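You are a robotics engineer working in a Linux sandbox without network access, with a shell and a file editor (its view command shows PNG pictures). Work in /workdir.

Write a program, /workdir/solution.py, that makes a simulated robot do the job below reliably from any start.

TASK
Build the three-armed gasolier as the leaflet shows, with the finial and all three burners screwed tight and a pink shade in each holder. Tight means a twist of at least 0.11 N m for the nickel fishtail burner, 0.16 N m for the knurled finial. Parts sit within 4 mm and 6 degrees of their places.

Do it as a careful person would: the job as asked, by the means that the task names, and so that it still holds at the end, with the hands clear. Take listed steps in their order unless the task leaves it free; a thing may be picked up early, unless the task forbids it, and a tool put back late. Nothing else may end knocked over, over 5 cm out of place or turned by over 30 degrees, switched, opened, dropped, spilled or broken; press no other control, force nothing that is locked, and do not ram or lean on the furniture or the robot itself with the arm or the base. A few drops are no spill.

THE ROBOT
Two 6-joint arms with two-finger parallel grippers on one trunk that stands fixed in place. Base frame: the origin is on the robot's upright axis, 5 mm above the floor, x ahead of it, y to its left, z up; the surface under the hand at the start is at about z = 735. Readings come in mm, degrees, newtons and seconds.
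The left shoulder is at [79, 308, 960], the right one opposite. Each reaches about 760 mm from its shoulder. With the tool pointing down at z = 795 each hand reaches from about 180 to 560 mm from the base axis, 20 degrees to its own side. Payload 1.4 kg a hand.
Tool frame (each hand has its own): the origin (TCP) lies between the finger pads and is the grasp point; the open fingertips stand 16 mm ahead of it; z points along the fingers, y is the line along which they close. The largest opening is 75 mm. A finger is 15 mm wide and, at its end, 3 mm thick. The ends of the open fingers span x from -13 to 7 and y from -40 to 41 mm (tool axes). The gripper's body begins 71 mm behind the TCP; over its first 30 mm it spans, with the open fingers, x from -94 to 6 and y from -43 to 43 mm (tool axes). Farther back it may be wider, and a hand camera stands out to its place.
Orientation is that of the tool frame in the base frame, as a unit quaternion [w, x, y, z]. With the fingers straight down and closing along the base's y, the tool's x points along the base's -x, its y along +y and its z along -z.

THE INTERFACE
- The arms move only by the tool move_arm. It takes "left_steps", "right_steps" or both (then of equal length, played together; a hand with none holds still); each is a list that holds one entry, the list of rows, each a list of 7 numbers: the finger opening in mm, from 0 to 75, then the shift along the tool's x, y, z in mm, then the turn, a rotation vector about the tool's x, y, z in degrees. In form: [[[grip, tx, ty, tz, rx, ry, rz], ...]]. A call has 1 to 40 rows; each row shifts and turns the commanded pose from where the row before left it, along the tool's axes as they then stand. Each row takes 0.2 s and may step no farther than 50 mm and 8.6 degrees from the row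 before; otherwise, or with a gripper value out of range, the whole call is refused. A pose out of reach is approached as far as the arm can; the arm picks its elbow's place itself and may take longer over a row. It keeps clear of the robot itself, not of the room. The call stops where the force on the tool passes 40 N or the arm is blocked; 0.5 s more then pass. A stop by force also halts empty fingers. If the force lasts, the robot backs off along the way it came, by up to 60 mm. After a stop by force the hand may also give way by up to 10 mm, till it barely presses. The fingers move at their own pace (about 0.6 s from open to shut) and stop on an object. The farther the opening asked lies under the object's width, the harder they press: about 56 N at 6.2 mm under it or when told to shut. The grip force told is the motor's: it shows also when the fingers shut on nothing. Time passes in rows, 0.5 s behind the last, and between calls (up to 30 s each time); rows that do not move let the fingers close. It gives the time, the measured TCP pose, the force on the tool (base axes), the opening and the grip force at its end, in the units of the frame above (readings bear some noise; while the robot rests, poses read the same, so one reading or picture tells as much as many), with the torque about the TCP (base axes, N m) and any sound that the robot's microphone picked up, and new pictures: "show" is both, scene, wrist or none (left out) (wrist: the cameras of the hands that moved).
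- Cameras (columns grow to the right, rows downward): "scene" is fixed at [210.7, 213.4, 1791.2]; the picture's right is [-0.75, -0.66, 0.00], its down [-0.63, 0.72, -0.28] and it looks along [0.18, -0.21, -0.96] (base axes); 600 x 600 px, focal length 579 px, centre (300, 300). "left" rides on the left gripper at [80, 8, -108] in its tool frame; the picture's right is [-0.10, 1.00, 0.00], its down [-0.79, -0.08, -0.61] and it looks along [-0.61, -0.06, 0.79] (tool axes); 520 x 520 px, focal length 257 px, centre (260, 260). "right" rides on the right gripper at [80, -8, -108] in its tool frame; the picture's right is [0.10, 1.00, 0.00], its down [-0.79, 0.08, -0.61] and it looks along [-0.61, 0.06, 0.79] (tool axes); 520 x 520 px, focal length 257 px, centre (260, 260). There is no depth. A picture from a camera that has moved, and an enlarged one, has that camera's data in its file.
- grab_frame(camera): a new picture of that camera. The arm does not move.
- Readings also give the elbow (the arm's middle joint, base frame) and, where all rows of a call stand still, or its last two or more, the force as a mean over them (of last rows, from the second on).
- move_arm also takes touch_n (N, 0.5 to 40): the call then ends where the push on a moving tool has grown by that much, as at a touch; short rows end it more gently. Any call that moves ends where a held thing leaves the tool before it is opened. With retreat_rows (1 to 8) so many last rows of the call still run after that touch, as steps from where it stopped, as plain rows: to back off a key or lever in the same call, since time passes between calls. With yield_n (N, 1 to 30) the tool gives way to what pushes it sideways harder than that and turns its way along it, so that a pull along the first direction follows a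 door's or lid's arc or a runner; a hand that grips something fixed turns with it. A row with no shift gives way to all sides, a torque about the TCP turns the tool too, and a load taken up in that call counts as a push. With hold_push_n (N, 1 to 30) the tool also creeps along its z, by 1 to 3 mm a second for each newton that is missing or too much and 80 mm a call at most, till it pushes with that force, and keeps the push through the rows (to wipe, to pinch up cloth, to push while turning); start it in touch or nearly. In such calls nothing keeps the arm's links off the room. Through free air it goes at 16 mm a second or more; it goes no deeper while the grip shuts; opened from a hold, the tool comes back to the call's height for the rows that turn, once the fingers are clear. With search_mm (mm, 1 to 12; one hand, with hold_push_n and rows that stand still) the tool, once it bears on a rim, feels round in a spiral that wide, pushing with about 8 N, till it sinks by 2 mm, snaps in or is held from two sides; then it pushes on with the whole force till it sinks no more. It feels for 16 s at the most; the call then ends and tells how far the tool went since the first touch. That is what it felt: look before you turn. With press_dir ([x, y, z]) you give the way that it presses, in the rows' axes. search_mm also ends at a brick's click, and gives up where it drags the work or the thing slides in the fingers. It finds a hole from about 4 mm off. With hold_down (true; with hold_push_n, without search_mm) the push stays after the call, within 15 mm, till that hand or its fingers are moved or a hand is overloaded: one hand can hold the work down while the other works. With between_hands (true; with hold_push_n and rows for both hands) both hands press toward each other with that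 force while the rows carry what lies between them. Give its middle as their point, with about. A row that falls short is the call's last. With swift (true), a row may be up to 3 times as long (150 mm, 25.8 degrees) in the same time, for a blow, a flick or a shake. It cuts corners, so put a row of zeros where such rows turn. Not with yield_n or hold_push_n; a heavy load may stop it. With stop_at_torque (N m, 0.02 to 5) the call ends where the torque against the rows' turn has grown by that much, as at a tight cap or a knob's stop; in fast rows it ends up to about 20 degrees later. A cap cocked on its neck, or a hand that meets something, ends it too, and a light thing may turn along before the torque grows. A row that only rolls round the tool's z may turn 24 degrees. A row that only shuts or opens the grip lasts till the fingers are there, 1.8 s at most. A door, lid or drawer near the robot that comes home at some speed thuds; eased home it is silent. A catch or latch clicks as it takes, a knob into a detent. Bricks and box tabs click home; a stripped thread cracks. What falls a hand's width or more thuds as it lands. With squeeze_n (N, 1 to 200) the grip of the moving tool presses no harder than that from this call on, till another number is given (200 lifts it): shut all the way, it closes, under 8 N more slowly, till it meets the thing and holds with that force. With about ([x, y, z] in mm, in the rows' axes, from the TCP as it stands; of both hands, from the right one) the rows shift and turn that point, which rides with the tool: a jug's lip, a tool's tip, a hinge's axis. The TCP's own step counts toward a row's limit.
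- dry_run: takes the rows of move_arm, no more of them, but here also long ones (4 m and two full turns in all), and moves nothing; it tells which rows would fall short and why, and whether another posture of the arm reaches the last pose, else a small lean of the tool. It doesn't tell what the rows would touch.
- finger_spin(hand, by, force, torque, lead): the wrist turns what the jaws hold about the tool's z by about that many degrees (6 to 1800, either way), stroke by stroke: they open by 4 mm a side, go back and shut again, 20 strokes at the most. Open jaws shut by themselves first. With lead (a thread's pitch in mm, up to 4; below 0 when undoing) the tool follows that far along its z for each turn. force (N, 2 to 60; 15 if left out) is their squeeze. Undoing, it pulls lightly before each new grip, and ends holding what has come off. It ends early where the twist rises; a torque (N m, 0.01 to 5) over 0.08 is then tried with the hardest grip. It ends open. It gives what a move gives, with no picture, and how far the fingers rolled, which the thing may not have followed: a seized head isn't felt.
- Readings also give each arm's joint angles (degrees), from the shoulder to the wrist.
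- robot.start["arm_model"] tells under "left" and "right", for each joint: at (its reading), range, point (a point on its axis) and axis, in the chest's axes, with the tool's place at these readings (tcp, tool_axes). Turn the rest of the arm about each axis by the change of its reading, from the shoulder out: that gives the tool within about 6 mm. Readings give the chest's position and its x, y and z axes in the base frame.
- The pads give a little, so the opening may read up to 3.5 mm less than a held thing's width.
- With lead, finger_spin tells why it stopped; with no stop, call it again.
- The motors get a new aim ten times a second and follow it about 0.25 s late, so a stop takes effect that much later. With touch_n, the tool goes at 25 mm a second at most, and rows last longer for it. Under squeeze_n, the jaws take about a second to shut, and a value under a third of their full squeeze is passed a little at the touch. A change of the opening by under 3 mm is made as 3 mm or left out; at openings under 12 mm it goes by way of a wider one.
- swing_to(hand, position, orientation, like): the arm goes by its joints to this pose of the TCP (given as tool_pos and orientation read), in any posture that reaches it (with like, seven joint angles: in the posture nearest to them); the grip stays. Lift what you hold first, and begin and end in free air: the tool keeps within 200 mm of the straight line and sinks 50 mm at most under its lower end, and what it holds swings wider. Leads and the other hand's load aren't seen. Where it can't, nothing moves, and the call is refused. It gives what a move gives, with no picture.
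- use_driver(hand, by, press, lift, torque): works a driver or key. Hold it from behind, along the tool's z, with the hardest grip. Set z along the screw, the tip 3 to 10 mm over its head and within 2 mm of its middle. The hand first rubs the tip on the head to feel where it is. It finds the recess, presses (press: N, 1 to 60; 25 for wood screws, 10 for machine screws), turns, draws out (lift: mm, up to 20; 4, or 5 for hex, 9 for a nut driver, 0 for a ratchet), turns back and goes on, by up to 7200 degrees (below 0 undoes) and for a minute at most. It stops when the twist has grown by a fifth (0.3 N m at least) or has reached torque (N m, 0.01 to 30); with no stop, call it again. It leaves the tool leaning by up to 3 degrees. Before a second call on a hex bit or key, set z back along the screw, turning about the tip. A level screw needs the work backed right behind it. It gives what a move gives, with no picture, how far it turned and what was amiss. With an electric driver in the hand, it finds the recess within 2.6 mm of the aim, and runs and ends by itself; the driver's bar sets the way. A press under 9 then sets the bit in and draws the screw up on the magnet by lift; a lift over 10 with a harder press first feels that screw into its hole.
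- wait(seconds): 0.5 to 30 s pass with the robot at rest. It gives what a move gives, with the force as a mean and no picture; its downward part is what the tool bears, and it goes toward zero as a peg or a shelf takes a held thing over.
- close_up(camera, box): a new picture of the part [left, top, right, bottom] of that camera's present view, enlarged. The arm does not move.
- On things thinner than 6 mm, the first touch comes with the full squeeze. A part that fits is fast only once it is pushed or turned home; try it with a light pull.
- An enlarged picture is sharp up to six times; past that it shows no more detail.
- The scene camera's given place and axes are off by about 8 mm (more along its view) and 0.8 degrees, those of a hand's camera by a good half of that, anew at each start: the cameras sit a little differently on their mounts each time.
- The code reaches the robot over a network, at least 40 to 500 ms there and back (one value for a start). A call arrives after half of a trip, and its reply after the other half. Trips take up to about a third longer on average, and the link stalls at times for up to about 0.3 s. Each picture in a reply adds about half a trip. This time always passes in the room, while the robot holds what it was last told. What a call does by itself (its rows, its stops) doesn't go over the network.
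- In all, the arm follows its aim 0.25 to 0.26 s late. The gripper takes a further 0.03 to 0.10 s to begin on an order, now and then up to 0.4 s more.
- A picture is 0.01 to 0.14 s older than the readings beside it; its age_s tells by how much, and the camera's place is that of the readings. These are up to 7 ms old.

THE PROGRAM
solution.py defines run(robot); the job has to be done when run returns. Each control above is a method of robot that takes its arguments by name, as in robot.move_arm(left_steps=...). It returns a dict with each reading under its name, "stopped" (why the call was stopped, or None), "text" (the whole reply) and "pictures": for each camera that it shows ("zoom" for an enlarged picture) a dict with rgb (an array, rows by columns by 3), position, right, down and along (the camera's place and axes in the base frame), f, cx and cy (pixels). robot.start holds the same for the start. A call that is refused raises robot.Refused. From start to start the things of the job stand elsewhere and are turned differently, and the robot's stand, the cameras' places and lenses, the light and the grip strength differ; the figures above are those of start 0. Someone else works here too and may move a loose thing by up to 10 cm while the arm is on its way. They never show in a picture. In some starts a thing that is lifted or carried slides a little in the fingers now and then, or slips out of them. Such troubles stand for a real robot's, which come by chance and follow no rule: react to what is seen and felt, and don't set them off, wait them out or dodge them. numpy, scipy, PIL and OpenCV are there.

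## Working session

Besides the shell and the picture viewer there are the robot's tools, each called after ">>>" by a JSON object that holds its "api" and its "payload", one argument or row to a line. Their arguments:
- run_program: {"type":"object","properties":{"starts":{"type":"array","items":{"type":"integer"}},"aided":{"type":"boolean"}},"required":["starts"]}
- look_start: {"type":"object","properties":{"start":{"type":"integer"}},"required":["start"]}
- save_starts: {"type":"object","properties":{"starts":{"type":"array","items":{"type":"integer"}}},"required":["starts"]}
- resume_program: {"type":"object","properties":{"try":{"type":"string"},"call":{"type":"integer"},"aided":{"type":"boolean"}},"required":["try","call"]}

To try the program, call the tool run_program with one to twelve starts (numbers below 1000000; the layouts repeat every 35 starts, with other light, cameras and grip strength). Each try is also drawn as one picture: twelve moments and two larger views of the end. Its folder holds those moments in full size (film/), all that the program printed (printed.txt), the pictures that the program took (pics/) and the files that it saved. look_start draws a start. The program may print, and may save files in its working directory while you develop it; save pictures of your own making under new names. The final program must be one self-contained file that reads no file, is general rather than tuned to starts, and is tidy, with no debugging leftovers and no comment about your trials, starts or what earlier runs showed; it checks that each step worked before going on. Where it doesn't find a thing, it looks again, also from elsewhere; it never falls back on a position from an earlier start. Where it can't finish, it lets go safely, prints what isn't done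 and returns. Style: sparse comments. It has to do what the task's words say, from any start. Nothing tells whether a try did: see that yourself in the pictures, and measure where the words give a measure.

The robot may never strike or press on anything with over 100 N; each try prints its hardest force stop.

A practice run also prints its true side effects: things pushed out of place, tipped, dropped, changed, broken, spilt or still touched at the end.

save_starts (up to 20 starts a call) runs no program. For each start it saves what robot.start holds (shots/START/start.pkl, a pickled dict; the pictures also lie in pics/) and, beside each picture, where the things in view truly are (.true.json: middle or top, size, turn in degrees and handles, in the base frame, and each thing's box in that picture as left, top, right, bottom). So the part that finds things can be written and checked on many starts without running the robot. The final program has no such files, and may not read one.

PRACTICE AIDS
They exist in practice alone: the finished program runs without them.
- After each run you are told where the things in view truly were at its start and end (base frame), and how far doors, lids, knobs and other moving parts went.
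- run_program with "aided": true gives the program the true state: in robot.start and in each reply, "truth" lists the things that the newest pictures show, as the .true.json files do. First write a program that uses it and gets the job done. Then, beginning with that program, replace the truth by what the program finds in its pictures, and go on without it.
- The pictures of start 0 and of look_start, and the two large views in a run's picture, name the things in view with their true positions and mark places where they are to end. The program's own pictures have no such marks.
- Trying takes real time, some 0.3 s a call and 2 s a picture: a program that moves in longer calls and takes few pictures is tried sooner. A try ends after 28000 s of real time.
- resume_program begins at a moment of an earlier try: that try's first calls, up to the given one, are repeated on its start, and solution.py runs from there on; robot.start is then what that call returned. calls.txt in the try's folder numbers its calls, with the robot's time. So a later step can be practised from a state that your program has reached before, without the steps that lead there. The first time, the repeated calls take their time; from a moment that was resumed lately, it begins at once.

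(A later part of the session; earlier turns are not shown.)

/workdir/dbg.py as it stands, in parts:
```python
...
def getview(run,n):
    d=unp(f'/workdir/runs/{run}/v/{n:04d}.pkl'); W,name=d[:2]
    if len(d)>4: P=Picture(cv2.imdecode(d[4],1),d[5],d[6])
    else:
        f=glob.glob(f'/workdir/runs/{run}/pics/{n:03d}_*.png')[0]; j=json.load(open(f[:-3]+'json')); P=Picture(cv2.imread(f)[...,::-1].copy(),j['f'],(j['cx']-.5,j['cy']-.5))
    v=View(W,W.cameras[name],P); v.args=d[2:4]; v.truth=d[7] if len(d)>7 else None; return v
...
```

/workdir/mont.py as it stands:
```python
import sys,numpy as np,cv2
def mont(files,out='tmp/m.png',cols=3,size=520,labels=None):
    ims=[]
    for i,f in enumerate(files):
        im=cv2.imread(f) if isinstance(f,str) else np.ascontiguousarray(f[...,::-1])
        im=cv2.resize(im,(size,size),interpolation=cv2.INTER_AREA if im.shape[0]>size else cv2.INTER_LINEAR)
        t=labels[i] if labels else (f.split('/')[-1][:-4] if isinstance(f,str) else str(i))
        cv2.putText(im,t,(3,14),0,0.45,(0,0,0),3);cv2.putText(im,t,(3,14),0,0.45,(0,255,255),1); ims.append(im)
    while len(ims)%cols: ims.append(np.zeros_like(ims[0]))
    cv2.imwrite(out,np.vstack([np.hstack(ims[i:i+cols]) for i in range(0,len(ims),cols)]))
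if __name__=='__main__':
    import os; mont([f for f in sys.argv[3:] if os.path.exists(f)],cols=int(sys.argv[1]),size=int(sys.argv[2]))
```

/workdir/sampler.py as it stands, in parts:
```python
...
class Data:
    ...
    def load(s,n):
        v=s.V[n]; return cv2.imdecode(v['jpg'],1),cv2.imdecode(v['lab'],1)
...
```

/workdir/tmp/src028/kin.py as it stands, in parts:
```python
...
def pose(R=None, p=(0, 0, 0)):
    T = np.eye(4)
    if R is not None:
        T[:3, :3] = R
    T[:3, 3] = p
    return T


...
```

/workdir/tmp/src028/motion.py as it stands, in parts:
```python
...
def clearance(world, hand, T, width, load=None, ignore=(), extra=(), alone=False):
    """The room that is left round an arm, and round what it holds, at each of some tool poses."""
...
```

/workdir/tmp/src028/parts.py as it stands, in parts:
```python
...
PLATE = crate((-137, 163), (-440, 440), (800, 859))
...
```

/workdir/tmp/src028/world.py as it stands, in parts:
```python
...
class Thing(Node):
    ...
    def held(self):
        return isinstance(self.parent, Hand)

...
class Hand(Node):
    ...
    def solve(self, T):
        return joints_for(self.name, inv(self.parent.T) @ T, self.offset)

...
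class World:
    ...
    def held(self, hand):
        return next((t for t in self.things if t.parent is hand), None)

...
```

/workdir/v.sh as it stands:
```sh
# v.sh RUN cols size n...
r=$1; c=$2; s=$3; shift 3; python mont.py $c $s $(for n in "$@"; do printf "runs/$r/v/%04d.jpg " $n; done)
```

```bash
cd /workdir && cat t.sh m.sh l.sh py.sh; ls runs/028_start227 | head -50; sh t.sh 028_start227 85 200 | cut -c1-220
```

```text
# t.sh RUN from to : raw log between calls
awk -v a=$2 -v b=$3 '$1>=a && $1<=b' runs/$1/log.txt | grep -vE " (glide|feel|off|set_grip|next_step|free_hand|recover|park|make_way|reserved|-> \[\[) ?" | sed -E 's/np.float64\(([-0-9]*\.[0-9]?)[0-9e-]*\)/\1/g; s/ +/ /g; s/\. / /g; s/\.\]/]/g' | awk '{$2="";print}' | uniq | cut -c1-${4:-130}
# m.sh RUN : moves and troubles only
grep -E " (move|move_stand|TROUBLE|take_stock|put_aside|tighten|SAG|STOPPED) ?" runs/$1/log.txt | sed -E 's/ +/ /g; s/\. / /g; s/\.\]/]/g; s/\.[0-9]+//g; s/\) [a-z]+\[.*$/)/; s/\[ /[/g' | awk '{$2="";print}' | uniq | cut -c1-${2:-100}
# l.sh RUN [width]: condensed log
grep -vE "^ *[0-9]+ +[0-9]+ +(\. |glide|set_grip|feel|travel|park|check_on|-> True|reach_for|take |carry|-> \([0-9[]|next_step|pick |let_go|set_down|insert |-> [0-9]|rise|settle|roll|regrip|verify|start_thread|tighten|screw|-> \((left|right)|free_hand|recover|off )" runs/$1/log.txt | sed -E 's/np.float64\(([-0-9]*\.[0-9]?)[0-9e-]*\)/\1/g; s/ +/ /g; s/\. / /g; s/\.\]/]/g' | uniq | cut -c1-${2:-150}
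PYTHONPATH=$PYTHONPATH:/workdir exec python "$@"
calls.txt
film
film.png
log.txt
pics
printed.txt
s1024.pkl
s1091.pkl
s1119.pkl
s1159.pkl
s1199.pkl
s120.pkl
s158.pkl
s191.pkl
s224.pkl
s254.pkl
s26.pkl
s282.pkl
s311.pkl
s354.pkl
s385.pkl
s420.pkl
s455.pkl
s493.pkl
s50.pkl
s591.pkl
s629.pkl
s666.pkl
s706.pkl
s749.pkl
s786.pkl
s859.pkl
s891.pkl
s93.pkl
s964.pkl
s994.pkl
solution.py
v
87  peck [ 2.2 -11.7 0.6] [3.9, -0.1, -1.5]
88  home [1.6 0.7 0.2] [3.9, -0.3, 1.4]
88  -> 34.50
88  let_go left arm[470 234 837] 34.50 stand[422 189 808]
89  rise left
90  verify arm[436 203 809]
91  left x1.9 0.3s sta arm(2) cov
92  right x6.1 0.2s sta arm
93  scene x5.6 0.1s sta
93  SEATED arm [0.2 0.6 2.3] True <476 228 836 y42 t2>
93  -> True
93  -> (left g(-10,22,5.0) [402.6 195.3 808.8]/0 True 9.23)
93  move arm[196 403 783] (left g(-10,22,5.0) [402.6 195.3 808.8]/0 True 9.23) arm[403 195 809]
93  pick arm[196 403 783] left g(-10,22,5.0) (0.62 [230.9 387.2 808.3]/13 42.00 [0 0 1])
93  take left arm[196 403 783] g(-10,22,5.0) (0.62 [230.9 387.2 808.3]/13 42.00 [0 0 1])
93  reach_for left arm[196 403 783] [230.9 387.2 808.3]/13 42.00 [0 0 1]
93  travel left [230.9 387.2 848.3]/13 42.00
94  check_on left arm[196 403 783]
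95  left x1.1 0.7s arm(6) cov
96  left x2.7 0.5s arm(2) fin
97  right x6.1 0.2s arm(3) arm fin
98  scene x5.8 0.1s arm fin
98  -> True
100  left x2.5 0.1s arm fin
102  left x2.1 0.4s arm
104  left x2.1 0.1s arm
105  rise left way=[0 0 1]
107  left x2.1 0.2s arm(10)
108  right x6.1 0.2s arm fin
109  scene x5.8 0.1s arm fin
109  insert left arm[202 403 798] arm[403 196 809]
109  carry left arm[202 403 798] [402.7 195.6 808.9]/0 49.00 arm[403 196 809]
109  travel left [318.6 218.1 910.5]/17
109  TROUBLE no clear way for the left hand
110  rise left 30
112  left x2.3 0.1s arm fin
113  right x6.1 0.1s arm arm fin
114  scene x5.8 0.1s arm fin
114  put_aside left arm[203 404 825]
114  set_down left arm[203 404 825] [206.9 308.6 750.4]/3
114  carry left arm[203 404 825] [206.9 308.6 750.4]/3
114  travel left [252.3 312.2 840.7]/19
115  STOPPED stopped in row 7 (left hand): the held thing left the tool; the commanded pose is now the measured one
115  HELD BACK [1.2 1.3 0.5 0.7 0.2 3 ] []
115  aim_afresh left
116  TROUBLE stopped in row 7 (left hand): the held thing left the tool; the commanded pose is now the measured one
117  lose arm[215 317 820]
118  rise left
120  left x1.0 0.7s sta arm- cov
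120  -> (left g(30,14,0.0) [402.5 195.7 808.9]/0 True 5.24)
120  move arm[301 517 772] (left g(30,14,0.0) [402.5 195.7 808.9]/0 True 5.24) arm[402 196 809]
120  pick arm[301 517 772] left g(30,14,0.0) (0.77 [333.2 541.5 782.8]/26 34.50 [0 0 1])
120  take left arm[301 517 772] g(30,14,0.0) (0.77 [333.2 541.5 782.8]/26 34.50 [0 0 1])
120  reach_for left arm[301 517 772] [333.2 541.5 782.8]/26 34.50 [0 0 1]
120  travel left [333.2 541.5 822.8]/26 34.50
121  check_on left arm[301 517 772]
122  left x1.0 0.3s arm cov
123  left x1.9 0.1s arm
124  right x6.1 0.2s arm(5) arm fin
125  scene x5.8 0.4s arm fin
125  -> True
127  left x1.8 0.1s arm
129  left x1.6 0.3s arm
131  left x1.6 0.1s arm
132  rise left way=[0 0 1]
134  left x1.6 0.1s arm
135  right x6.1 0.1s arm arm fin
136  scene x5.8 0.1s arm fin
136  insert left arm[298 514 805] arm[403 196 809]
136  carry left arm[298 514 805] [402.6 195.6 809.2]/0 49.00 arm[403 196 809]
136  travel left [399 197.2 899.8]/30
137  -> (1.01 [399 197.2 850.8]/30 34.50 [0 0 1])
137  check_on left stand[422 190 809] arm[362 211 890]
138  left x1.2 0.5s sta arm arm sha
139  left x1.4 0.6s sta arm arm sha hol
140  right x3.4 0.3s sta arm arm fin
141  scene x5.4 0.2s sta arm arm
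141  -> True
143  left x1.6 0.6s sta arm arm sha hol
144  right x4.3 0.3s sta arm arm fin
145  scene x5.8 0.1s sta arm
145  miss [2.3 3.7 0.6] 0.61 [0.2 0.2 0.2 0.2 0.2 0.2]
145  settle left [399.4 196.8 877.6]/30
152  peck [ 0.6 -7 0.3] [3.6, -0.7, -1.4]
153  home [1.1 1.4 0.1] [-0.8, 0.0, 2.0]
153  -> 34.50
153  let_go left arm[361 209 838] 34.50 stand[422 190 809]
154  rise left
155  verify arm[402 196 809]
156  left x1.6 0.5s sta arm arm(3) sha hol
157  right x4.7 0.3s sta arm arm(2) fin
158  scene x5.8 0.1s sta arm
158  SEATED arm [0.1 1 2 ] True <366 204 836 y162 t2>
158  -> True
158  -> (right g(-40,22,5.0) [ 407.4 -246.8 751 ]/3 False 19.38)
158  move arm[222 312 757] (right g(-40,22,5.0) [ 407.4 -246.8 751 ]/3 False 19.38) arm[426 170 809]
158  pick arm[222 312 757] right g(-40,22,5.0) (1.19 [260 290 770.1]/42 42.00 [0 0 1])
158  take right arm[222 312 757] g(-40,22,5.0) (1.19 [260 290 770.1]/42 42.00 [0 0 1])
158  reach_for right arm[222 312 757] [260 290 770.1]/42 42.00 [0 0 1]
158  face left [421.5 189.7 859.1] 327.45 <function Rig.park.<locals>.cost at 0x7fc19c7fc040> 170
158  travel left [316.5 460.7 918.5]/50 75
159  travel right [260 290 810.1]/42 42.00
160  check_on right arm[222 312 757]
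161  right x1.0 0.6s arm arm cov fin
162  right x2.3 0.3s arm fin
162  -> True
163  SAG right [ 1.6 -8.9 10.4 -9.6 3.4 -4.2]
163  aim_afresh right
165  right x2.3 0.4s arm fin
167  right x2.3 0.1s arm fin
169  right x2.2 0.1s arm fin
171  right x2.2 0.1s arm fin
173  right x2.3 0.3s arm fin
174  rise right way=[0 0 1]
176  right x2.3 0.1s arm fin
176  set_down right arm[219 305 780] [ 407.4 -246.8 751 ]/3
176  carry right arm[219 305 780] [ 407.4 -246.8 751 ]/3
176  travel right [ 363.3 -252.8 838.3]/41
176  TROUBLE no clear way for the right hand
177  rise right 30
179  right x2.3 0.1s arm fin
179  put_aside right arm[218 297 792]
179  set_down right arm[218 297 792] [208.2 335.4 755.3]/80
179  carry right arm[218 297 792] [208.2 335.4 755.3]/80
179  travel right [294 287.7 809.9]/39
180  -> (5.27 [294 287.7 769.9]/39 42.00 [0 0 1])
181  right x1.3 0.2s arm(4)
182  right x2.2 0.1s arm
183  scene x5.8 0.1s arm(2) fin
186  let_go right arm[253 306 761] 42.00
187  rise right
188  check_on right arm[252 308 760]
189  right x1.0 0.8s arm(2) arm cov fin
190  right x2.3 0.3s arm fin
191  scene x5.8 0.1s arm fin
191  -> True
191  -> (left g(-80,22,5.0) [208.8 335.9 755 ]/80 False 35.80)
191  move arm[251 308 759] (left g(-80,22,5.0) [208.8 335.9 755 ]/80 False 35.80) arm[427 170 809]
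191  pick arm[251 308 759] left g(-80,22,5.0) (0.59 [290.9 295.3 771.9]/3 42.00 [0 0 1])
191  take left arm[251 308 759] g(-80,22,5.0) (0.59 [290.9 295.3 771.9]/3 42.00 [0 0 1])
191  reach_for left arm[251 308 759] [290.9 295.3 771.9]/3 42.00 [0 0 1]
191  face right [422.2 190 858.6] 586.15 <function Rig.park.<locals>.cost at 0x7fc19c71ff60> 170
191  travel right [ 330.5 -285.4 967.7]/55 75
192  travel left [290.9 295.3 811.9]/3 42.00
193  check_on left arm[251 308 759]
194  left x1.0 0.6s sta arm arm cov fin
195  left x2.5 0.1s arm fin
196  right x6.1 0.2s arm fin hol
197  scene x5.8 0.1s arm
197  -> True
199  left x2.3 0.1s arm fin
```

```bash
cd /workdir && cat src/dev.py src/full.py src/e13.py dbg.py plantest.py build.py ed.py
```

```text
# ---- development only
import time, pickle, os, sys, traceback, functools
np.set_printoptions(precision=1, suppress=True, linewidth=220)
cv2.setNumThreads(0)
_D = dict(n=0, f=None, rig=None, depth=0, truth=[], views=[], clock=0.0, rec=[])


def log(*a):
    if _D['f'] is None: _D['f'] = open('log.txt', 'w')
    print('%4d %5.0f %s' % (_D['n'], _D['clock'], '  ' * _D['depth']), *a, file=_D['f'], flush=True)


def brief(x):
    if isinstance(x, Hand): return x.name
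    if isinstance(x, Node): return '%s%s' % (getattr(x, 'kind', ''), x.place.round())
    if isinstance(x, np.ndarray) and x.shape == (4, 4): return '%s/%.0f' % (x[:3, 3], np.degrees(np.arccos(min(1, abs(x[2, 2])))))
    if isinstance(x, Grasp): return 'g(%d,%.0f,%.1f)' % (x.angle, x.width, x.cost)
    if isinstance(x, (list, tuple)): return '(' + ' '.join(map(brief, x)) + ')'
    if isinstance(x, float): return '%.2f' % x
    return str(x)


def traced(f):
    @functools.wraps(f)
    def g(*a, **k):
        log(f.__name__, *map(brief, a[1:3] if f.__name__ in ('next_step',) else () if f.__name__ == 'stand_site' else a[1:]), *['%s=%s' % (n, brief(v)) for n, v in k.items()]); _D['depth'] += 1
        try:
            r = f(*a, **k)
            if r is not None: log('->', brief(r))
            return r
        except Trouble as e:
            log('TROUBLE', e); raise
        finally: _D['depth'] -= 1
    return g


class Spy:
    def __init__(self, robot): self.r, self.start, self.Refused = robot, robot.start, robot.Refused
    def __getattr__(self, name):
        def f(**k):
            _D['n'] += 1; r = getattr(self.r, name)(**k); _D['clock'] = r.get('clock', _D['clock']); _D['truth'] = r.get('truth', _D['truth'])
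            if name == 'finger_spin': log(k, ' | '.join(l for l in r['text'].split('\n') if not l.startswith(('right', 'left', 'chest'))), r[k['hand'] + '_width'])
            elif r['stopped']: log('STOPPED', r['stopped'])
            for l in r['text'].split('\n') if name in ('move_arm', 'swing_to') else ():
                if l and not l.startswith(('right', 'left', 'chest', 'clock')) and not r['stopped']:
                    key = ''.join(c for c in l if not c.isdigit()); _D[key] = _D.get(key, 0) + 1
                    if _D[key] < 12: log('TEXT', l)
            return r
        return f


def overlay(view):
    im = (255 * (view.picture.rgb / 255) ** .7).astype('u1'); W = view.world; eye = view.camera.place
    for t in W.things:
        X = apply(inv(view.camera.T), t.place)
        if t.kind in FIXTURES or not view.picture.shows(X) and t.kind != 'stand': continue
        e = view.edges(t, [], 250)
        for u in view.picture.pixels(apply(inv(view.camera.T) @ t.T, e[:, :3])):
            cv2.circle(im, tuple(np.round(u * 16).astype(int)), 12, (0, 255, 0) if t.seen == W.looks else (255, 0, 0) if t.missed == W.looks else (0, 255, 255), -1, cv2.LINE_AA, 4)
    return im


_study = View.study
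def _study2(self, *a, **k):
    W = self.world; name = next(n for n, c in W.cameras.items() if c is self.camera); before = {t: t.place for t in W.things}; t0 = time.process_time()
    os.makedirs('v', exist_ok=True); pickle.dump((W, name, a, k, cv2.imencode('.jpg', self.picture.rgb, [cv2.IMWRITE_JPEG_QUALITY, 97, cv2.IMWRITE_JPEG_SAMPLING_FACTOR, 0x111111])[1], self.picture.f, self.picture.centre, _D['truth']), open('v/%04d.pkl' % _D['n'], 'wb'))
    _study(self, *a, **k); t0 = time.process_time() - t0
    cv2.imwrite('v/%04d.jpg' % _D['n'], overlay(self)[..., ::-1])
    mark = lambda t: t.kind[:3] + ('-' if t.missed == W.looks else '+new' if t not in before else '(%.0f)' % np.linalg.norm(t.place - before[t]) if np.linalg.norm(t.place - before[t]) > 1.5 else '')
    log('.', name, 'x%.1f' % (self.picture.f / (579 if name == 'scene' else 257)), '%.1fs' % t0, *[mark(t) for t in W.things if W.looks in (t.seen, t.missed)], *['gone:' + t.kind for t in before if t not in W.things])
View.study = _study2


class _Tr(dict):
    def __repr__(s): return '<%.0f %.0f %.0f y%.0f t%.0f>' % (*s['centre'], s['yaw'], s['tilt'])


def truth_of(kind, near):
    c = [t for t in _D['truth'] if t['name'].endswith(kind) and np.linalg.norm(t['centre'] - near) < 60]
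    return _Tr(min(c, key=lambda t: np.linalg.norm(t['centre'] - near))) if c else None


def report(W):
    for t in W.things:
        if t.kind in COUNT:
            u = truth_of(t.kind, t.place)
            log('   ', t.kind, t.place, 'tilt %.0f b %.1f s %.1f' % (np.degrees(np.arccos(min(1, t.T[2, 2]))), t.belief, t.best_scale), u and (t.place - u['centre'], u['tilt']))


def save(rig, name):
    r, rig.robot = rig.robot, None
    L = rig.__dict__.pop('lenses', None); rig.lenses = {k: Picture(np.zeros((p.size, 1, 3), 'u1'), p.f, p.centre) for k, p in L.items()}
    pickle.dump((rig, _D['n']), open(name, 'wb')); rig.robot = r


def setup(robot, cls):
    sys.modules.setdefault(__name__, type(sys)('m')).__dict__.update({k: v for k, v in globals().items() if isinstance(v, type)})
    for c in cls.__mro__[:-1]:
        for n, f in list(vars(c).items()):
            if callable(f) and n not in ('__init__', 'reading', 'call', 'play', 'look', 'inspect', 'scan', 'offset', 'tool_for', 'others', 'ghosts', 'reserved', 'seat_for', 'plan', 'in_the_way', 'tries', 'advance', 'room_for', 'mount', 'work_on', 'build'): setattr(c, n, traced(f))
    for n in ('next_step', 'stand_site'): globals()[n] = traced(globals()[n])
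    return Spy(robot)


Shape.__reduce__ = lambda self: (_ShapeOf, (next(k for k, v in SHAPES.items() if v is self),))
class _ShapeOf:
    def __new__(cls, k): return SHAPES[k]


def resume(robot, name):
    robot = setup(robot, Job)
    class U(pickle.Unpickler):
        def find_class(s, m, n): return globals()[n] if m.startswith('<') else super().find_class(m, n)
    g, _D['n'] = U(open('/workdir/runs/' + name, 'rb')).load(); g.robot = robot
    return g


_run = run
def run(robot):
    try: _run(setup(robot, Job))
    except Exception: log(traceback.format_exc()); print('EXC', traceback.format_exc()[-400:])
    log('cpu', time.process_time())

def run(robot):
    g = resume(robot, '025_start156/s574.pkl'); call = g.call
    def call2(control, **k):
        if control == 'move_arm':
            print('DRY', robot.dry_run(**{a: b for a, b in k.items() if a.endswith('steps')})['text'][:700])
        r = call(control, **k); print([l for l in g.reply['text'].split('\n') if not l.startswith(('right_', 'left_', 'chest'))], g.reply['left_joint angles'], step_to(np.zeros(3), inv(g.hands[0].aim) @ g.reading(g.hands[0])))
        if _D['n'] > 575: raise KeyError
        return r
    g.call = call2; play = g.play
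    def play2(h, joints, *a, **k): print(np.array(joints)[::3].round()); return play(h, joints, *a, **k)
    g.play = play2
    with suppress(KeyError): g.work_on(next(s for s in g.seats if not s.done))
import os,sys,pickle,time,json,glob; os.environ['OPENBLAS_NUM_THREADS']='1'
sys.path.insert(0,'/workdir')
import build; build.load(globals()); np.set_printoptions(precision=2,suppress=True,linewidth=200); cv2.setNumThreads(0)
from mont import mont
def _ShapeOf(k): return SHAPES[k]
class U(pickle.Unpickler):
    def find_class(s,m,n): return globals()[n] if m.startswith('<') else super().find_class(m,n)
def unp(f): return U(open(f,'rb')).load()
def getview(run,n):
    d=unp(f'/workdir/runs/{run}/v/{n:04d}.pkl'); W,name=d[:2]
    if len(d)>4: P=Picture(cv2.imdecode(d[4],1),d[5],d[6])
    else:
        f=glob.glob(f'/workdir/runs/{run}/pics/{n:03d}_*.png')[0]; j=json.load(open(f[:-3]+'json')); P=Picture(cv2.imread(f)[...,::-1].copy(),j['f'],(j['cx']-.5,j['cy']-.5))
    v=View(W,W.cameras[name],P); v.args=d[2:4]; v.truth=d[7] if len(d)>7 else None; return v
def draw(view):
    im=(255*(view.picture.rgb/255)**.7).astype('u1'); W=view.world
    for t in W.things:
        e=view.edges(t,[o for o in W.things if o is not t],500)
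        for u in view.picture.pixels(apply(inv(view.camera.T)@t.T,e[:,:3])): cv2.circle(im,tuple(np.round(u*16).astype(int)),10,(0,255,0) if t.seen==W.looks else (255,0,0) if t.missed==W.looks else (0,255,255),-1,cv2.LINE_AA,4)
    return im
COL=np.array([(0,0,0),(150,80,0),(255,255,0),(0,255,0),(255,128,0),(0,255,255),(0,0,255),(255,0,255),(60,60,120),(200,200,200)],'f4')
def masks(view,depth):
    L=view.picture.at(NET_SCALE*depth); return cv2.resize((L.cells[:10].transpose(1,2,0)@COL).astype('u1'),view.picture.rgb.shape[:2])
def spy(cls,*names):
    for n in names:
        def g(*a,_f=getattr(cls,n),_n=n,**k):
            r=_f(*a,**k); b=lambda x:getattr(x,'kind',None) or ('e%.2f s%.2f %s %.0f'%(x.edges,x.share,x.T[:3,3].round(1),np.degrees(np.arccos(min(1,x.T[2,2])))) if isinstance(x,Fit) else tuple(map(b,x)) if isinstance(x,tuple) else x)
            print('  ',_n,b(a[1]),'->',b(r)); return r
        setattr(cls,n,g)
def crop(v,t,poses=(),size=500,k=1.25):
    P=v.picture; X=apply(inv(v.camera.T),t.place); c=P.pixels(X); r=k*t.shape.radius*P.f/X[2]; s=size/2/r
    im=cv2.warpAffine((255*(P.rgb/255)**.7).astype('u1'),np.array([[s,0,size/2-s*c[0]],[0,s,size/2-s*c[1]]]),(size,size),flags=cv2.INTER_CUBIC)
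    for T,col in zip(poses,[(0,255,0),(255,0,0),(0,128,255)]):
        tt=copy(t); tt.local,tt.parent=T,None
        e=v.edges(tt,[o for o in v.world.things if o is not t],700)
        for u in (P.pixels(apply(inv(v.camera.T)@T,e[:,:3]))-c)*s+size/2: cv2.circle(im,tuple(np.round(u*16).astype(int)),14,col,-1,cv2.LINE_AA,4)
    return im
def show(ims,cols):
    ims=list(ims)+[0*ims[0]]*(-len(ims)%cols); cv2.imwrite('/workdir/tmp/m.png',np.vstack([np.hstack(ims[i:i+cols]) for i in range(0,len(ims),cols)])[...,::-1])
def state(run,n=10**6):
    ns=sorted(int(os.path.basename(f)[1:-4]) for f in glob.glob(f'/workdir/runs/{run}/s[0-9]*.pkl')); n=max(k for k in ns if k<=n)
    return unp(f'/workdir/runs/{run}/s{n}.pkl')[0]
def topview(W,extra=(),k=.7):
    im=np.full((int(900*k),int(1400*k),3),255,'u1'); px=lambda X:np.round(np.c_[800-X[:,1],850-X[:,0]]*k).astype('i4')
    for sh,T,col in [(s,W.room,(200,200,200)) for s in FURNITURE]+[(t.shape,t.T,(190,200,230) if t.kind in BOARDS else tuple(map(int,.8*COL[CLASSES.index(t.kind.replace('nipple','stand'))]))) for t in W.things]+[(RACK_SOCKETS,W.one('rack').T,(120,80,0))]:
        for so in sh.solids: cv2.fillConvexPoly(im,cv2.convexHull(px(apply(T,Shape([so]).corners))),col)
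    cv2.polylines(im,[cv2.convexHull(px(PLATE.corners))],True,(0,0,0))
    for h,T in [(h,h.T) for h in W.hands.values()]+list(extra):
        c,r=h.gripper(h.width); b,rb=h.balls(h.solve(T)[0])
        for u,q in zip(px(np.vstack([apply(T,c),b])),np.r_[r,rb]): cv2.circle(im,tuple(u),int(q*k),(90,90,90))
    return im
"""offline planner test with teleporting arms: plantest.py LAYOUT.. (env MOVE=seed shuffles parts by up to 10 cm, V=1 verbose)"""
from dbg import *
import dbg,lay
dbg.log=lambda *a:a[0]=='awkward' and os.environ.get('V') and print([int(f) for f,x in a[1]],end=" ",file=sys.stderr); dbg.truth_of=lambda *a:None; dbg.save=lambda *a:None; dbg._D={'n':0}
FITS={int(f.split('start')[1].split('/')[0])%35:f for f in glob.glob('/workdir/runs/0[01]*/fit.pkl')}
Shape.__reduce__=lambda self:(dbg._ShapeOf,(next(k for k,v in SHAPES.items() if v is self),))
def objs_of(s):
    if s in FITS: return [o for o in pickle.load(open(FITS[s],'rb'))['objs'] if o[0]!='nipple']
    out=[]; rng=np.random.default_rng(s)
    for t in lay.layout(s):
        k=lay.kind_of(t); R=rot([0,0,t['yaw']]); c=np.array([0,0,SHAPES[k].high[2]/2])
        if k=='stand': R=rot([0,0,t['yaw']+90]); c[0]=10
        elif k in FIXTURES: R=rot([0,0,t['yaw']+90]); c[0]=96.5*(k=='leaflet')
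        elif k=='arm': c[0]=44.25; R=R@rot([0,t['tilt'],0] if t['tilt']<20 else [t['tilt'],0,0])
        else: R=rot([0,0,rng.uniform(0,360)])@rot([0,t['tilt'],0])
        out.append((k,pose(R,t['centre']-R@c)))
    o=dict(out)
    if 'board' not in o:
        class R: start=pickle.load(open(f'shots/{s}/start.pkl','rb'))
        g=Job(R); g.wake(); o['board']=g.world.one('board').T; o['board'][2,3]=o['stand'][2,3]; out.append(('board',o['board']))
    return out+[(k,o['board']@T) for k,T in pickle.load(open('tmp/fixtures.pkl','rb'))[s].items()]
class Fake(Job):
    def __init__(s,objs):
        W=s.world=World(); o=dict(objs); W.table.local=pose(None,(0,0,o['board'][2,3])); s.hands=list(W.hands.values()); s.out=''; s.n=0
        for h in s.hands: h.q=np.array([-20,6,100,73,90,-20.]); h.parent.local=np.eye(4); h.correct(np.zeros(12)); h.grip=75; h.parked=False; W.cameras[h.name]=Node(camera_mount(h.name),h)
        for k,T in objs:
            t=W.add(Thing(k,T),np.zeros(6)); t.belief=2; t.seen=10**9
            if k=='stand': W.things.append(Thing('nipple',np.eye(4),t))
        s.__dict__.update(seats=[],shunned=[],site=None,ready=False)
    def wake(s): pass
    def travel(s,h,goal,*a):
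        try: super().travel(h,goal,*a)
        except Blocked: pickle.dump((s.world,h,goal),open('tmp/blk/%d.pkl'%len(os.listdir('tmp/blk')),'wb')); raise
    def aim_afresh(s,h): pass
    def take_stock(s): s.world.looks+=1
    def look(s,*a,**k): s.world.looks+=1
    inspect=look
    def check_on(s,*a): s.world.looks+=1; return True
    def play(s,h,joints,weight=None,**k):
        q=joints[-1]; h.q=q-h.error(q); h.q=q-h.error(h.q); h.correct(np.zeros(12)); h.parked=False
        if h.grip or not s.world.held(h): h.width=h.grip
    def glide(s,h,T,*a,**k):
        q,m=h.solve(T)
        if m<-3: raise Trouble('out of reach')
        s.play(h,[q])
    def set_grip(s,h,w,**k): h.grip=w; h.width=min(w,75) or s.gw
    def take(s,h,p,g,c): s.gw=g.width; super().take(h,p,g,c)
    def insert(s,h,p,seat):
        c=s.carry(h,p,seat.T,seat.clear+25,seat); s.glide(h,s.tool_for(p,seat.T)); return c.width
    def verify(s,seat): return True
    def move(s,p,step,seat=None):
        s.n+=1; s.out+=' '+p.kind[0]+('*' if not seat else '')+('~' if p.T[2,2]<.7 else '')+step.hand.name[0].upper()+'%d'%step.grasp.angle+('' if step.last else '>')+('(%.0f)'%step.cost if step.cost>(9 if step.last else 15) else '')
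        super().move(p,step,seat)
    def run_down(s,h,seat,g): s.out+='@%d/%d'%(g.angle,swing(s.world,h,seat,g.T)[1])
    def screw_tight(s,*a): pass
    def move_stand(s,site):
        st=s.world.one('stand'); s.out+=' STAND%.0f'%miss(st,site)[0]; s.reply={'left_wrist_force':0,'right_wrist_force':0}; super().move_stand(site); st.local=site
def shuffle(W,rng):
    for t in W.loose():
        if rng.random()<.3:
            for _ in range(20):
                a=rng.uniform(0,360); T=pose(None,rot([0,0,a])@[rng.uniform(40,100),0,0])@t.T; X=apply(T,t.shape.skin(5)); g=W.ground(X)
                if g.min()==g.max()==W.ground(t.place[None])[0] and W.at_work(X).all() and all(u.shape.distance(apply(inv(u.T),X+3*UP)).min()>(2 if u.kind in BOARDS else 8) for u in W.things if u is not t): t.local=T; break
if __name__=='__main__':
  import io,contextlib,collections
  for s in map(int,sys.argv[1:]):
    g=Fake(objs_of(s)); t0=time.process_time(); f=io.StringIO()
    if os.environ.get('MOVE'): shuffle(g.world,np.random.default_rng(s+100*int(os.environ['MOVE'])))
    with contextlib.redirect_stdout(f):
        try: g.build(); res='ok'
        except Trouble as e: k=next(x.kind for x in g.seats if not x.done); res='FAIL %s'%[p.place[:2].round().tolist() for p in g.world.loose(k)]
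    print(s,res,'n%d t%.0f'%(g.n,time.process_time()-t0),g.out if os.environ.get('V') else '',*['%dx%s'%(v,k[13:]) for k,v in collections.Counter(f.getvalue().split('\n')[:-1]).items()],flush=True)
import sys,re
MODS=['head','kin','shapes','parts','vision','world','motion','plan','skills','task']
def text(mods):
    import os
    out=''
    for m in mods:
        if not os.path.exists(f'/workdir/src/{m}.py'): continue
        t=open(f'/workdir/src/{m}.py').read()
        if m in('kin','shapes'): t='\n'+re.sub(r'^(import|from) .*\n','',t,flags=re.M)
        out+=t
    return re.sub(r'\n{4,}','\n\n\n',out)
def load(g,extra=()):
    import os
    for m in MODS+list(extra)+['weights']:
        f=f'/workdir/src/{m}.py'
        if os.path.exists(f): exec(compile(open(f).read(),f,'exec'),g)
if __name__=='__main__': open('/workdir/solution.py','w').write(text(MODS+sys.argv[1:]+['weights']))
def sub(f,a,b):
    f='/workdir/src/%s.py'%f; t=open(f).read(); assert t.count(a)==1,(f,a,t.count(a)); open(f,'w').write(t.replace(a,b))
def between(f,a,b,new):
    f='/workdir/src/%s.py'%f; t=open(f).read(); assert t.count(a)==1,(f,a,t.count(a)); i=t.index(a); j=t.index(b,i+len(a)) if b else len(t); open(f,'w').write(t[:i]+new+t[j:])
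```

```bash
cd /workdir && cat > tmp/a.py <<'EOF'
from dbg import *
import dbg
dbg.log=lambda *a:None
for n,hn,goal in ((109,'left',None),(176,'right',None)):
    v=getview('028_start227',n); W=v.world; h=W.hands[hn]; load=W.held(h)
    print(n,h.T[:3,3],h.joints,load.T[:3,3],load.T[:3,0])
    for d in ((0,0,0),(0,0,10),(0,0,30),(0,0,60),(0,0,100),(20,0,0),(40,0,0),(40,0,30),(40,0,60),(40,0,100)):
        T=pose(None,d)@h.T
        print(d,clearance(W,h,T[None],h.width,load),clearance(W,h,T[None],h.width,None,ignore=[load]),h.solve(T)[1])
print(PLATE.corners.min(0),PLATE.corners.max(0))
EOF
sh py.sh tmp/a.py; grep -n "PLATE\|TRUNK" src/parts.py
```

```text
109 [234.4  388.54 833.15] [-37.8    9.42 132.99  45.08  82.72  23.1 ] [171.45 420.01 759.67] [ 0.86 -0.44  0.26]
(0, 0, 0) [-7.72] [12.78] 38.110728236577316
(0, 0, 10) [-17.72] [14.92] 38.12351361422505
(0, 0, 30) [-28.91] [26.8] 37.36178941107241
(0, 0, 60) [-25.15] [33.84] 29.934415145452558
(0, 0, 100) [-15.02] [40.] 20.365198152900458
(20, 0, 0) [-7.72] [32.78] 41.32727870268501
(40, 0, 0) [7.16] [30.35] 43.975237845200695
(40, 0, 30) [11.09] [30.33] 36.92215636517136
(40, 0, 60) [11.09] [30.32] 29.930290102968026
(40, 0, 100) [14.85] [40.] 20.74028392476404
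176 [258.41 282.09 793.35] [ 69.8   63.06  58.32  19.26  81.75 -14.98] [178.09 335.14 773.3 ] [ 1.   -0.06  0.07]
(0, 0, 0) [8.58] [13.41] 16.27849402566721
(0, 0, 10) [4.79] [17.54] 15.974305691701716
(0, 0, 30) [-12.58] [23.54] 15.164625474318658
(0, 0, 60) [-12.58] [23.54] 13.390813760195428
(0, 0, 100) [-6.12] [40.] 9.66240018129429
(20, 0, 0) [-2.15] [-2.15] 13.980851734768326
(40, 0, 0) [-7.38] [-7.38] 11.152529240063778
(40, 0, 30) [9.64] [9.64] 9.732651587617303
(40, 0, 60) [27.42] [28.44] 7.349333328423491
(40, 0, 100) [27.42] [40.] 1.2314328935030527
[-137. -440.  800.] [163. 440. 859.]
89:PLATE = crate((-137, 163), (-440, 440), (800, 859))
90:TRUNK = [crate((-150, 180), (-457, 457), (788, 874)), crate((-75, 15), (-45, 45), (859, 1800))] + [
```

```bash
cd /workdir && sh m.sh 028_start227 130 | head -60; echo; sh t.sh 028_start221 815 860 | cut -c1-140
```

```text
2  take_stock
26  move_stand [419 193 740]/0
50  move arm[375 404 775] (left g(0,14,0) [436 202 808]/0 True 4)
93  move arm[196 403 783] (left g(-10,22,5) [402 195 808]/0 True 9)
109  TROUBLE no clear way for the left hand
114  put_aside left arm[203 404 825]
115  STOPPED stopped in row 7 (left hand): the held thing left the tool; the commanded pose is now the measured one
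116  TROUBLE stopped in row 7 (left hand): the held thing left the tool; the commanded pose is now the measured one
120  move arm[301 517 772] (left g(30,14,0) [402 195 808]/0 True 5)
158  move arm[222 312 757] (right g(-40,22,5) [407 -246 751 ]/3 False 19)
163  SAG right [1 -8 10 -9 3 -4]
176  TROUBLE no clear way for the right hand
179  put_aside right arm[218 297 792]
191  move arm[251 308 759] (left g(-80,22,5) [208 335 755 ]/80 False 35)
224  move arm[254 309 759] (left g(-10,9,4) [208 335 754]/80 False 38)
254  move arm[255 308 760] (left g(110,22,5) [208 336 754]/80 False 39)
298  put_aside left arm[255 314 797]
311  take_stock
325  move arm[254 309 760] (left g(-100,22,5) [207 335 755 ]/80 False 40)
354  move arm[253 309 760] (right g(-40,22,5) [407 -246 750]/3 False 25)
385  move arm[406 -248 778] (right g(50,14,0) [424 169 808]/0 True 10)
420  move cover[471 398 756] (left g(0,58,0) [419 188 847]/0 True 4)
455  move finial[293 397 763] (left g(60,24,0) [419 188 862]/0 True 6)
493  tighten finial[420 189 863]
572  STOPPED stopped in row 17 (left hand): the held thing left the tool; the commanded pose is now the measured one
573  TROUBLE stopped in row 17 (left hand): the held thing left the tool; the commanded pose is now the measured one
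591  move holder[292 91 749] (left g(0,51,0) [497 259 850]/1 True 4)
629  move holder[535 -76 753] (right g(50,51,0) [318 221 849]/2 True 5)
666  move holder[503 -393 749] (right g(-20,51,0) [441 86 850]/1 True 4)
693  SAG right [-0 -9 -7 2 -7 2]
706  move burner[370 -62 759] (right g(70,20,0) [497 259 853]/1 True 7)
724  TROUBLE no room to leave the burner
729  put_aside right burner[364 -65 819]
733  TROUBLE no room to leave the burner
737  put_aside right burner[261 -9 812]
749  move burner[256 43 751] (left g(70,20,0) [494 264 853]/1 True 6)
786  tighten burner[497 260 853]
859  move burner[375 -174 769] (left g(30,20,0) [318 220 853]/1 True 5)
891  tighten burner[318 219 854]
948  STOPPED stopped in row 22 (left hand): the held thing left the tool; the commanded pose is now the measured one
949  TROUBLE stopped in row 22 (left hand): the held thing left the tool; the commanded pose is now the measured one
964  move burner[329 -351 751] (right g(-90,20,0) [359 -374 751 ]/88 False 11)
994  move burner[358 -357 752] (right g(70,20,0) [439 86 854]/1 True 7)
1009  SAG right [0 -8 -2 -13 1 -10]
1024  tighten burner[439 86 854]
1091  move shade[624 -137 775] (right g(30,57,0) [254 55 741]/0 False 9)
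1119  move shade[255 56 776] (left g(-10,57,0) [501 251 853]/1 True 4)
1159  move shade[272 -196 785] (left g(20,57,0) [319 230 854]/1 True 4)
1199  move shade[457 -197 785] (right g(30,57,0) [432 84 854]/1 True 5)

815  twist 0.02 [ 0.2 -0 0.5] <363 2 873 y-101 t0>
816  twist 0.04 [ 0.2 -0 0.5] <363 2 873 y-119 t0>
817  twist -0.01 [ 0.2 -0 0.5] <363 2 873 y-137 t0>
818  twist 0.07 [ 0.2 -0 0.5] <363 2 873 y-154 t1>
820  left x1.6 0.5s sta arm cov hol hol bur fin bur
820  twist 0.2 [ 0.2 -0 0.4] <362 2 873 y-164 t0>
822  left x1.5 0.6s sta arm(3) cov hol(5) hol sha fin bur(5)
822  twist 0.24 [ 0.1 -0 0.9] <357 3 873 y-172 t0>
824  left x1.5 1.4s sta arm(3) cov hol(5) sha fin bur(5)
824  twist 0.28 [ 0.8 -0 1.1] <353 3 873 y-179 t0>
825  rise left
826  verify burner[353 2 850]
827  left x2.6 0.2s sta arm cov hol bur
828  right x5.8 0.3s sta cov hol arm fin bur
829  scene x8.5 0.4s sta arm arm cov hol hol bur sha sha fin bur
829  SEATED burner [0.4 0 1 ] True <353 3 873 y-179 t0>
829  -> True
829  unblock burner[ 640 -115 747]
829  -> (right g(-10,57,0.0) [ 332.4 -106.3 747.1]/0 False 9.29)
829  move shade[ 549 -117 781] (right g(-10,57,0.0) [ 332.4 -106.3 747.1]/0 False 9.29)
829  pick shade[ 549 -117 781] right g(-10,57,0.0) (0.98 [ 549.1 -118.5 791.3]/10 75.00 [0 0 1])
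829  take right shade[ 549 -117 781] g(-10,57,0.0) (0.98 [ 549.1 -118.5 791.3]/10 75.00 [0 0 1])
829  reach_for right shade[ 549 -117 781] [ 549.1 -118.5 791.3]/10 75.00 [0 0 1]
829  face left [372 106.6 855.7] 367.15 <function Rig.park.<locals>.cost at 0x7f72e0605bc0> 170
829  travel left [362.3 388 972.2]/57 75
830  travel right [ 549.1 -118.5 831.3]/10 75.00
831  check_on right shade[ 549 -117 781]
832  right x1.2 0.3s sha bur sha(3)
833  right x3.0 0.3s sha
834  left x6.1 0.3s cov hol sha arm bur sha(3)
835  scene x8.5 0.6s sta arm arm cov hol hol hol bur sha arm bur sha fin bur
835  -> True
836  SAG right [-0.2 9.9 -1.8 -7.1 10.6 0.8]
836  aim_afresh right
838  right x3.0 0.1s sha(7)
839  SAG right [ -0.7 0.5 -0.8 -14.5 17 0.7]
839  aim_afresh right
841  right x2.8 1.8s sha+new
842  SAG right [ -1.1 2.9 -1.6 -12.2 14.2 -0.4]
842  aim_afresh right
844  right x2.9 0.5s sha(5)
844  TROUBLE the shade has moved
844  rise right
845  -> (right g(-60,20,2.0) [ 340.2 -204 756.4]/88 False 17.37)
845  move burner[ 640 -115 747] (right g(-60,20,2.0) [ 340.2 -204 756.4]/88 False 17.37) burner[469 147 851]
845  pick burner[ 640 -115 747] right g(-60,20,2.0) (3.79 [ 633.4 -121.8 758.6]/33 27.70 [0 0 1])
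845  take right burner[ 640 -115 747] g(-60,20,2.0) (3.79 [ 633.4 -121.8 758.6]/33 27.70 [0 0 1])
845  reach_for right burner[ 640 -115 747] [ 633.4 -121.8 758.6]/33 27.70 [0 0 1]
845  travel right [ 633.4 -121.8 798.6]/33 27.70
846  check_on right burner[ 640 -115 747]
847  right x1.0 0.5s hol bur(5) sha(2)
848  right x2.8 0.3s bur(2)
849  left x6.1 1.2s hol arm sha(9)
850  scene x8.5 0.4s sta arm cov hol hol arm bur(4) sha fin
850  -> True
850  TROUBLE no room to grip the burner
850  unblock burner[ 638 -113 748]
850  -> (right g(20,57,0.0) [330.3 -96.2 747.1]/0 False 10.24)
850  move shade[ 547 -119 781] (right g(20,57,0.0) [330.3 -96.2 747.1]/0 False 10.24)
850  pick shade[ 547 -119 781] right g(20,57,0.0) (1.18 [ 545 -120.5 791.2]/20 75.00 [0 0 1])
850  take right shade[ 547 -119 781] g(20,57,0.0) (1.18 [ 545 -120.5 791.2]/20 75.00 [0 0 1])
850  reach_for right shade[ 547 -119 781] [ 545 -120.5 791.2]/20 75.00 [0 0 1]
850  travel right [ 545 -120.5 831.2]/20 75.00
851  check_on right shade[ 547 -119 781]
852  right x1.0 0.9s sta hol arm bur sha(24) gone:shade
852  TROUBLE the shade is not where it was
852  rise right
853  unblock burner[ 639 -113 748]
853  -> (left g(50,57,0.0) [356.5 327.5 747.1]/0 False 10.37)
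853  move shade[ 546 -120 782] (left g(50,57,0.0) [356.5 327.5 747.1]/0 False 10.37)
853  pick shade[ 546 -120 782] left g(50,57,0.0) (1.54 [ 543.5 -116 790.2]/51 75.00 [0 0 1])
853  take left shade[ 546 -120 782] g(50,57,0.0) (1.54 [ 543.5 -116 790.2]/51 75.00 [0 0 1])
853  reach_for left shade[ 546 -120 782] [ 543.5 -116 790.2]/51 75.00 [0 0 1]
853  face right [371.9 106.5 855.7] 516.84 <function Rig.park.<locals>.cost at 0x7f72e07e5a80> 170
853  travel right [ 354.2 -244.7 939.9]/45 75
854  travel left [ 543.5 -116 830.2]/51 75.00
855  check_on left shade[ 546 -120 782]
856  left x1.0 0.7s sha sha bur sha(2)
857  left x2.3 0.5s sha sha
858  right x6.1 0.2s bur sha
859  scene x8.5 0.5s sta arm arm cov hol hol hol bur sha arm bur fin bur sha
859  -> True
```

```bash
cd /workdir && awk '$1>=566 && $1<=578' runs/028_start227/log.txt | cut -c1-170; echo; awk '$1>=943 && $1<=951' runs/028_start227/log.txt | cut -c1-170; sh v.sh 028_start221 3 400 833 838 841 844 847 852
```

```text
 566  1083      rolled 240.0 [4.4, -3.6, 1.8] [-0.17, -0.1, 0.16]
 566  1083      regrip left finial[419. 189. 863.] g(0,24,0.0) 20
 566  1083        set_grip left 36.10
 568  1084        . left x2.6 0.3s sta cov fin hol
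 568  1084        stroke [0.3 0.3 0.3] True <428 184 881 y177 t0>
 568  1084        roll left finial[419. 190. 863.] [419.5 189.8 882.3]/0 -239.51 0.30
 569  1092        glide left [419.5 189.8 881.9]/0 0.70 rows=6
 570  1095        set_grip left 0 squeeze_n=20
 571  1097        -> ([419.5 189.8 881.9]/0 240.00)
 571  1097      roll left finial[419. 190. 863.] [419.5 189.8 881.9]/0 240.00 weight=-0.00
 572  1102        STOPPED stopped in row 17 (left hand): the held thing left the tool; the commanded pose is now the measured one
 572  1102        HELD BACK [   7.9  -12.9   20.9   -3.3    0.  -127.1] []
 572  1102        aim_afresh left
 573  1102        TROUBLE stopped in row 17 (left hand): the held thing left the tool; the commanded pose is now the measured one
 573  1102      rolled 240.0 [-3.7, 0.6, -1.1] [0.0, -0.02, 0.03]
 573  1102    screw_tight left finial[419. 190. 863.] g(0,24,0.0)
 573  1102      regrip left finial[419. 190. 863.] g(0,24,0.0) 200
 573  1102        set_grip left 36.10
 575  1104        . left x2.4 0.2s sta arm cov fin
 575  1104        stroke [0.2 0.7 0.2] True <428 184 881 y171 t0>
 575  1104        roll left finial[419. 190. 863.] [419.3 189.8 883. ]/0 -105.01 0.30
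 576  1108        glide left [419.3 189.8 882.3]/0 0.70 rows=6
 577  1110        set_grip left 0 squeeze_n=200
 578  1112        -> ([419.3 189.8 882.3]/0 240.00)
 578  1112      glide left [419.3 189.8 882.3]/0 0.60 False 12 6

 944  1904        . left x2.0 0.3s sta arm cov bur(2) hol(2)
 944  1904        stroke [0.4 0.4 1.2] True <329 223 873 y-5 t0>
 944  1904        roll left burner[321. 227. 854.] [320.6 227.7 885.6]/1 -248.01 0.30
 945  1912        glide left [320.6 227.7 885.5]/1 0.70 rows=6
 946  1914        set_grip left 0 squeeze_n=20
 947  1917        -> ([320.6 227.7 885.5]/1 240.00)
 947  1917      roll left burner[321. 227. 854.] [320.6 227.7 885.5]/1 240.00 weight=-0.00
 948  1922        STOPPED stopped in row 22 (left hand): the held thing left the tool; the commanded pose is now the measured one
 948  1922        HELD BACK [  6.8 -12.3  14.8   0.7   0.4 -97. ] []
 948  1922        aim_afresh left
 949  1923        TROUBLE stopped in row 22 (left hand): the held thing left the tool; the commanded pose is now the measured one
 949  1923      rolled 240.0 [-1.2, 0.1, -0.3] [-0.05, -0.07, 0.01]
 949  1923    screw_tight left burner[321. 227. 854.] g(0,20,0.0)
 949  1923      regrip left burner[321. 227. 854.] g(0,20,0.0) 200
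 949  1923        set_grip left 31.70
 951  1924        . left x2.6 0.3s sta arm cov fin bur hol
 951  1924        stroke [0.4 0.2 1. ] True <329 222 873 y-5 t0>
 951  1924        roll left burner[321. 227. 854.] [320.7 227.3 886.1]/1 -136.10 0.30
```

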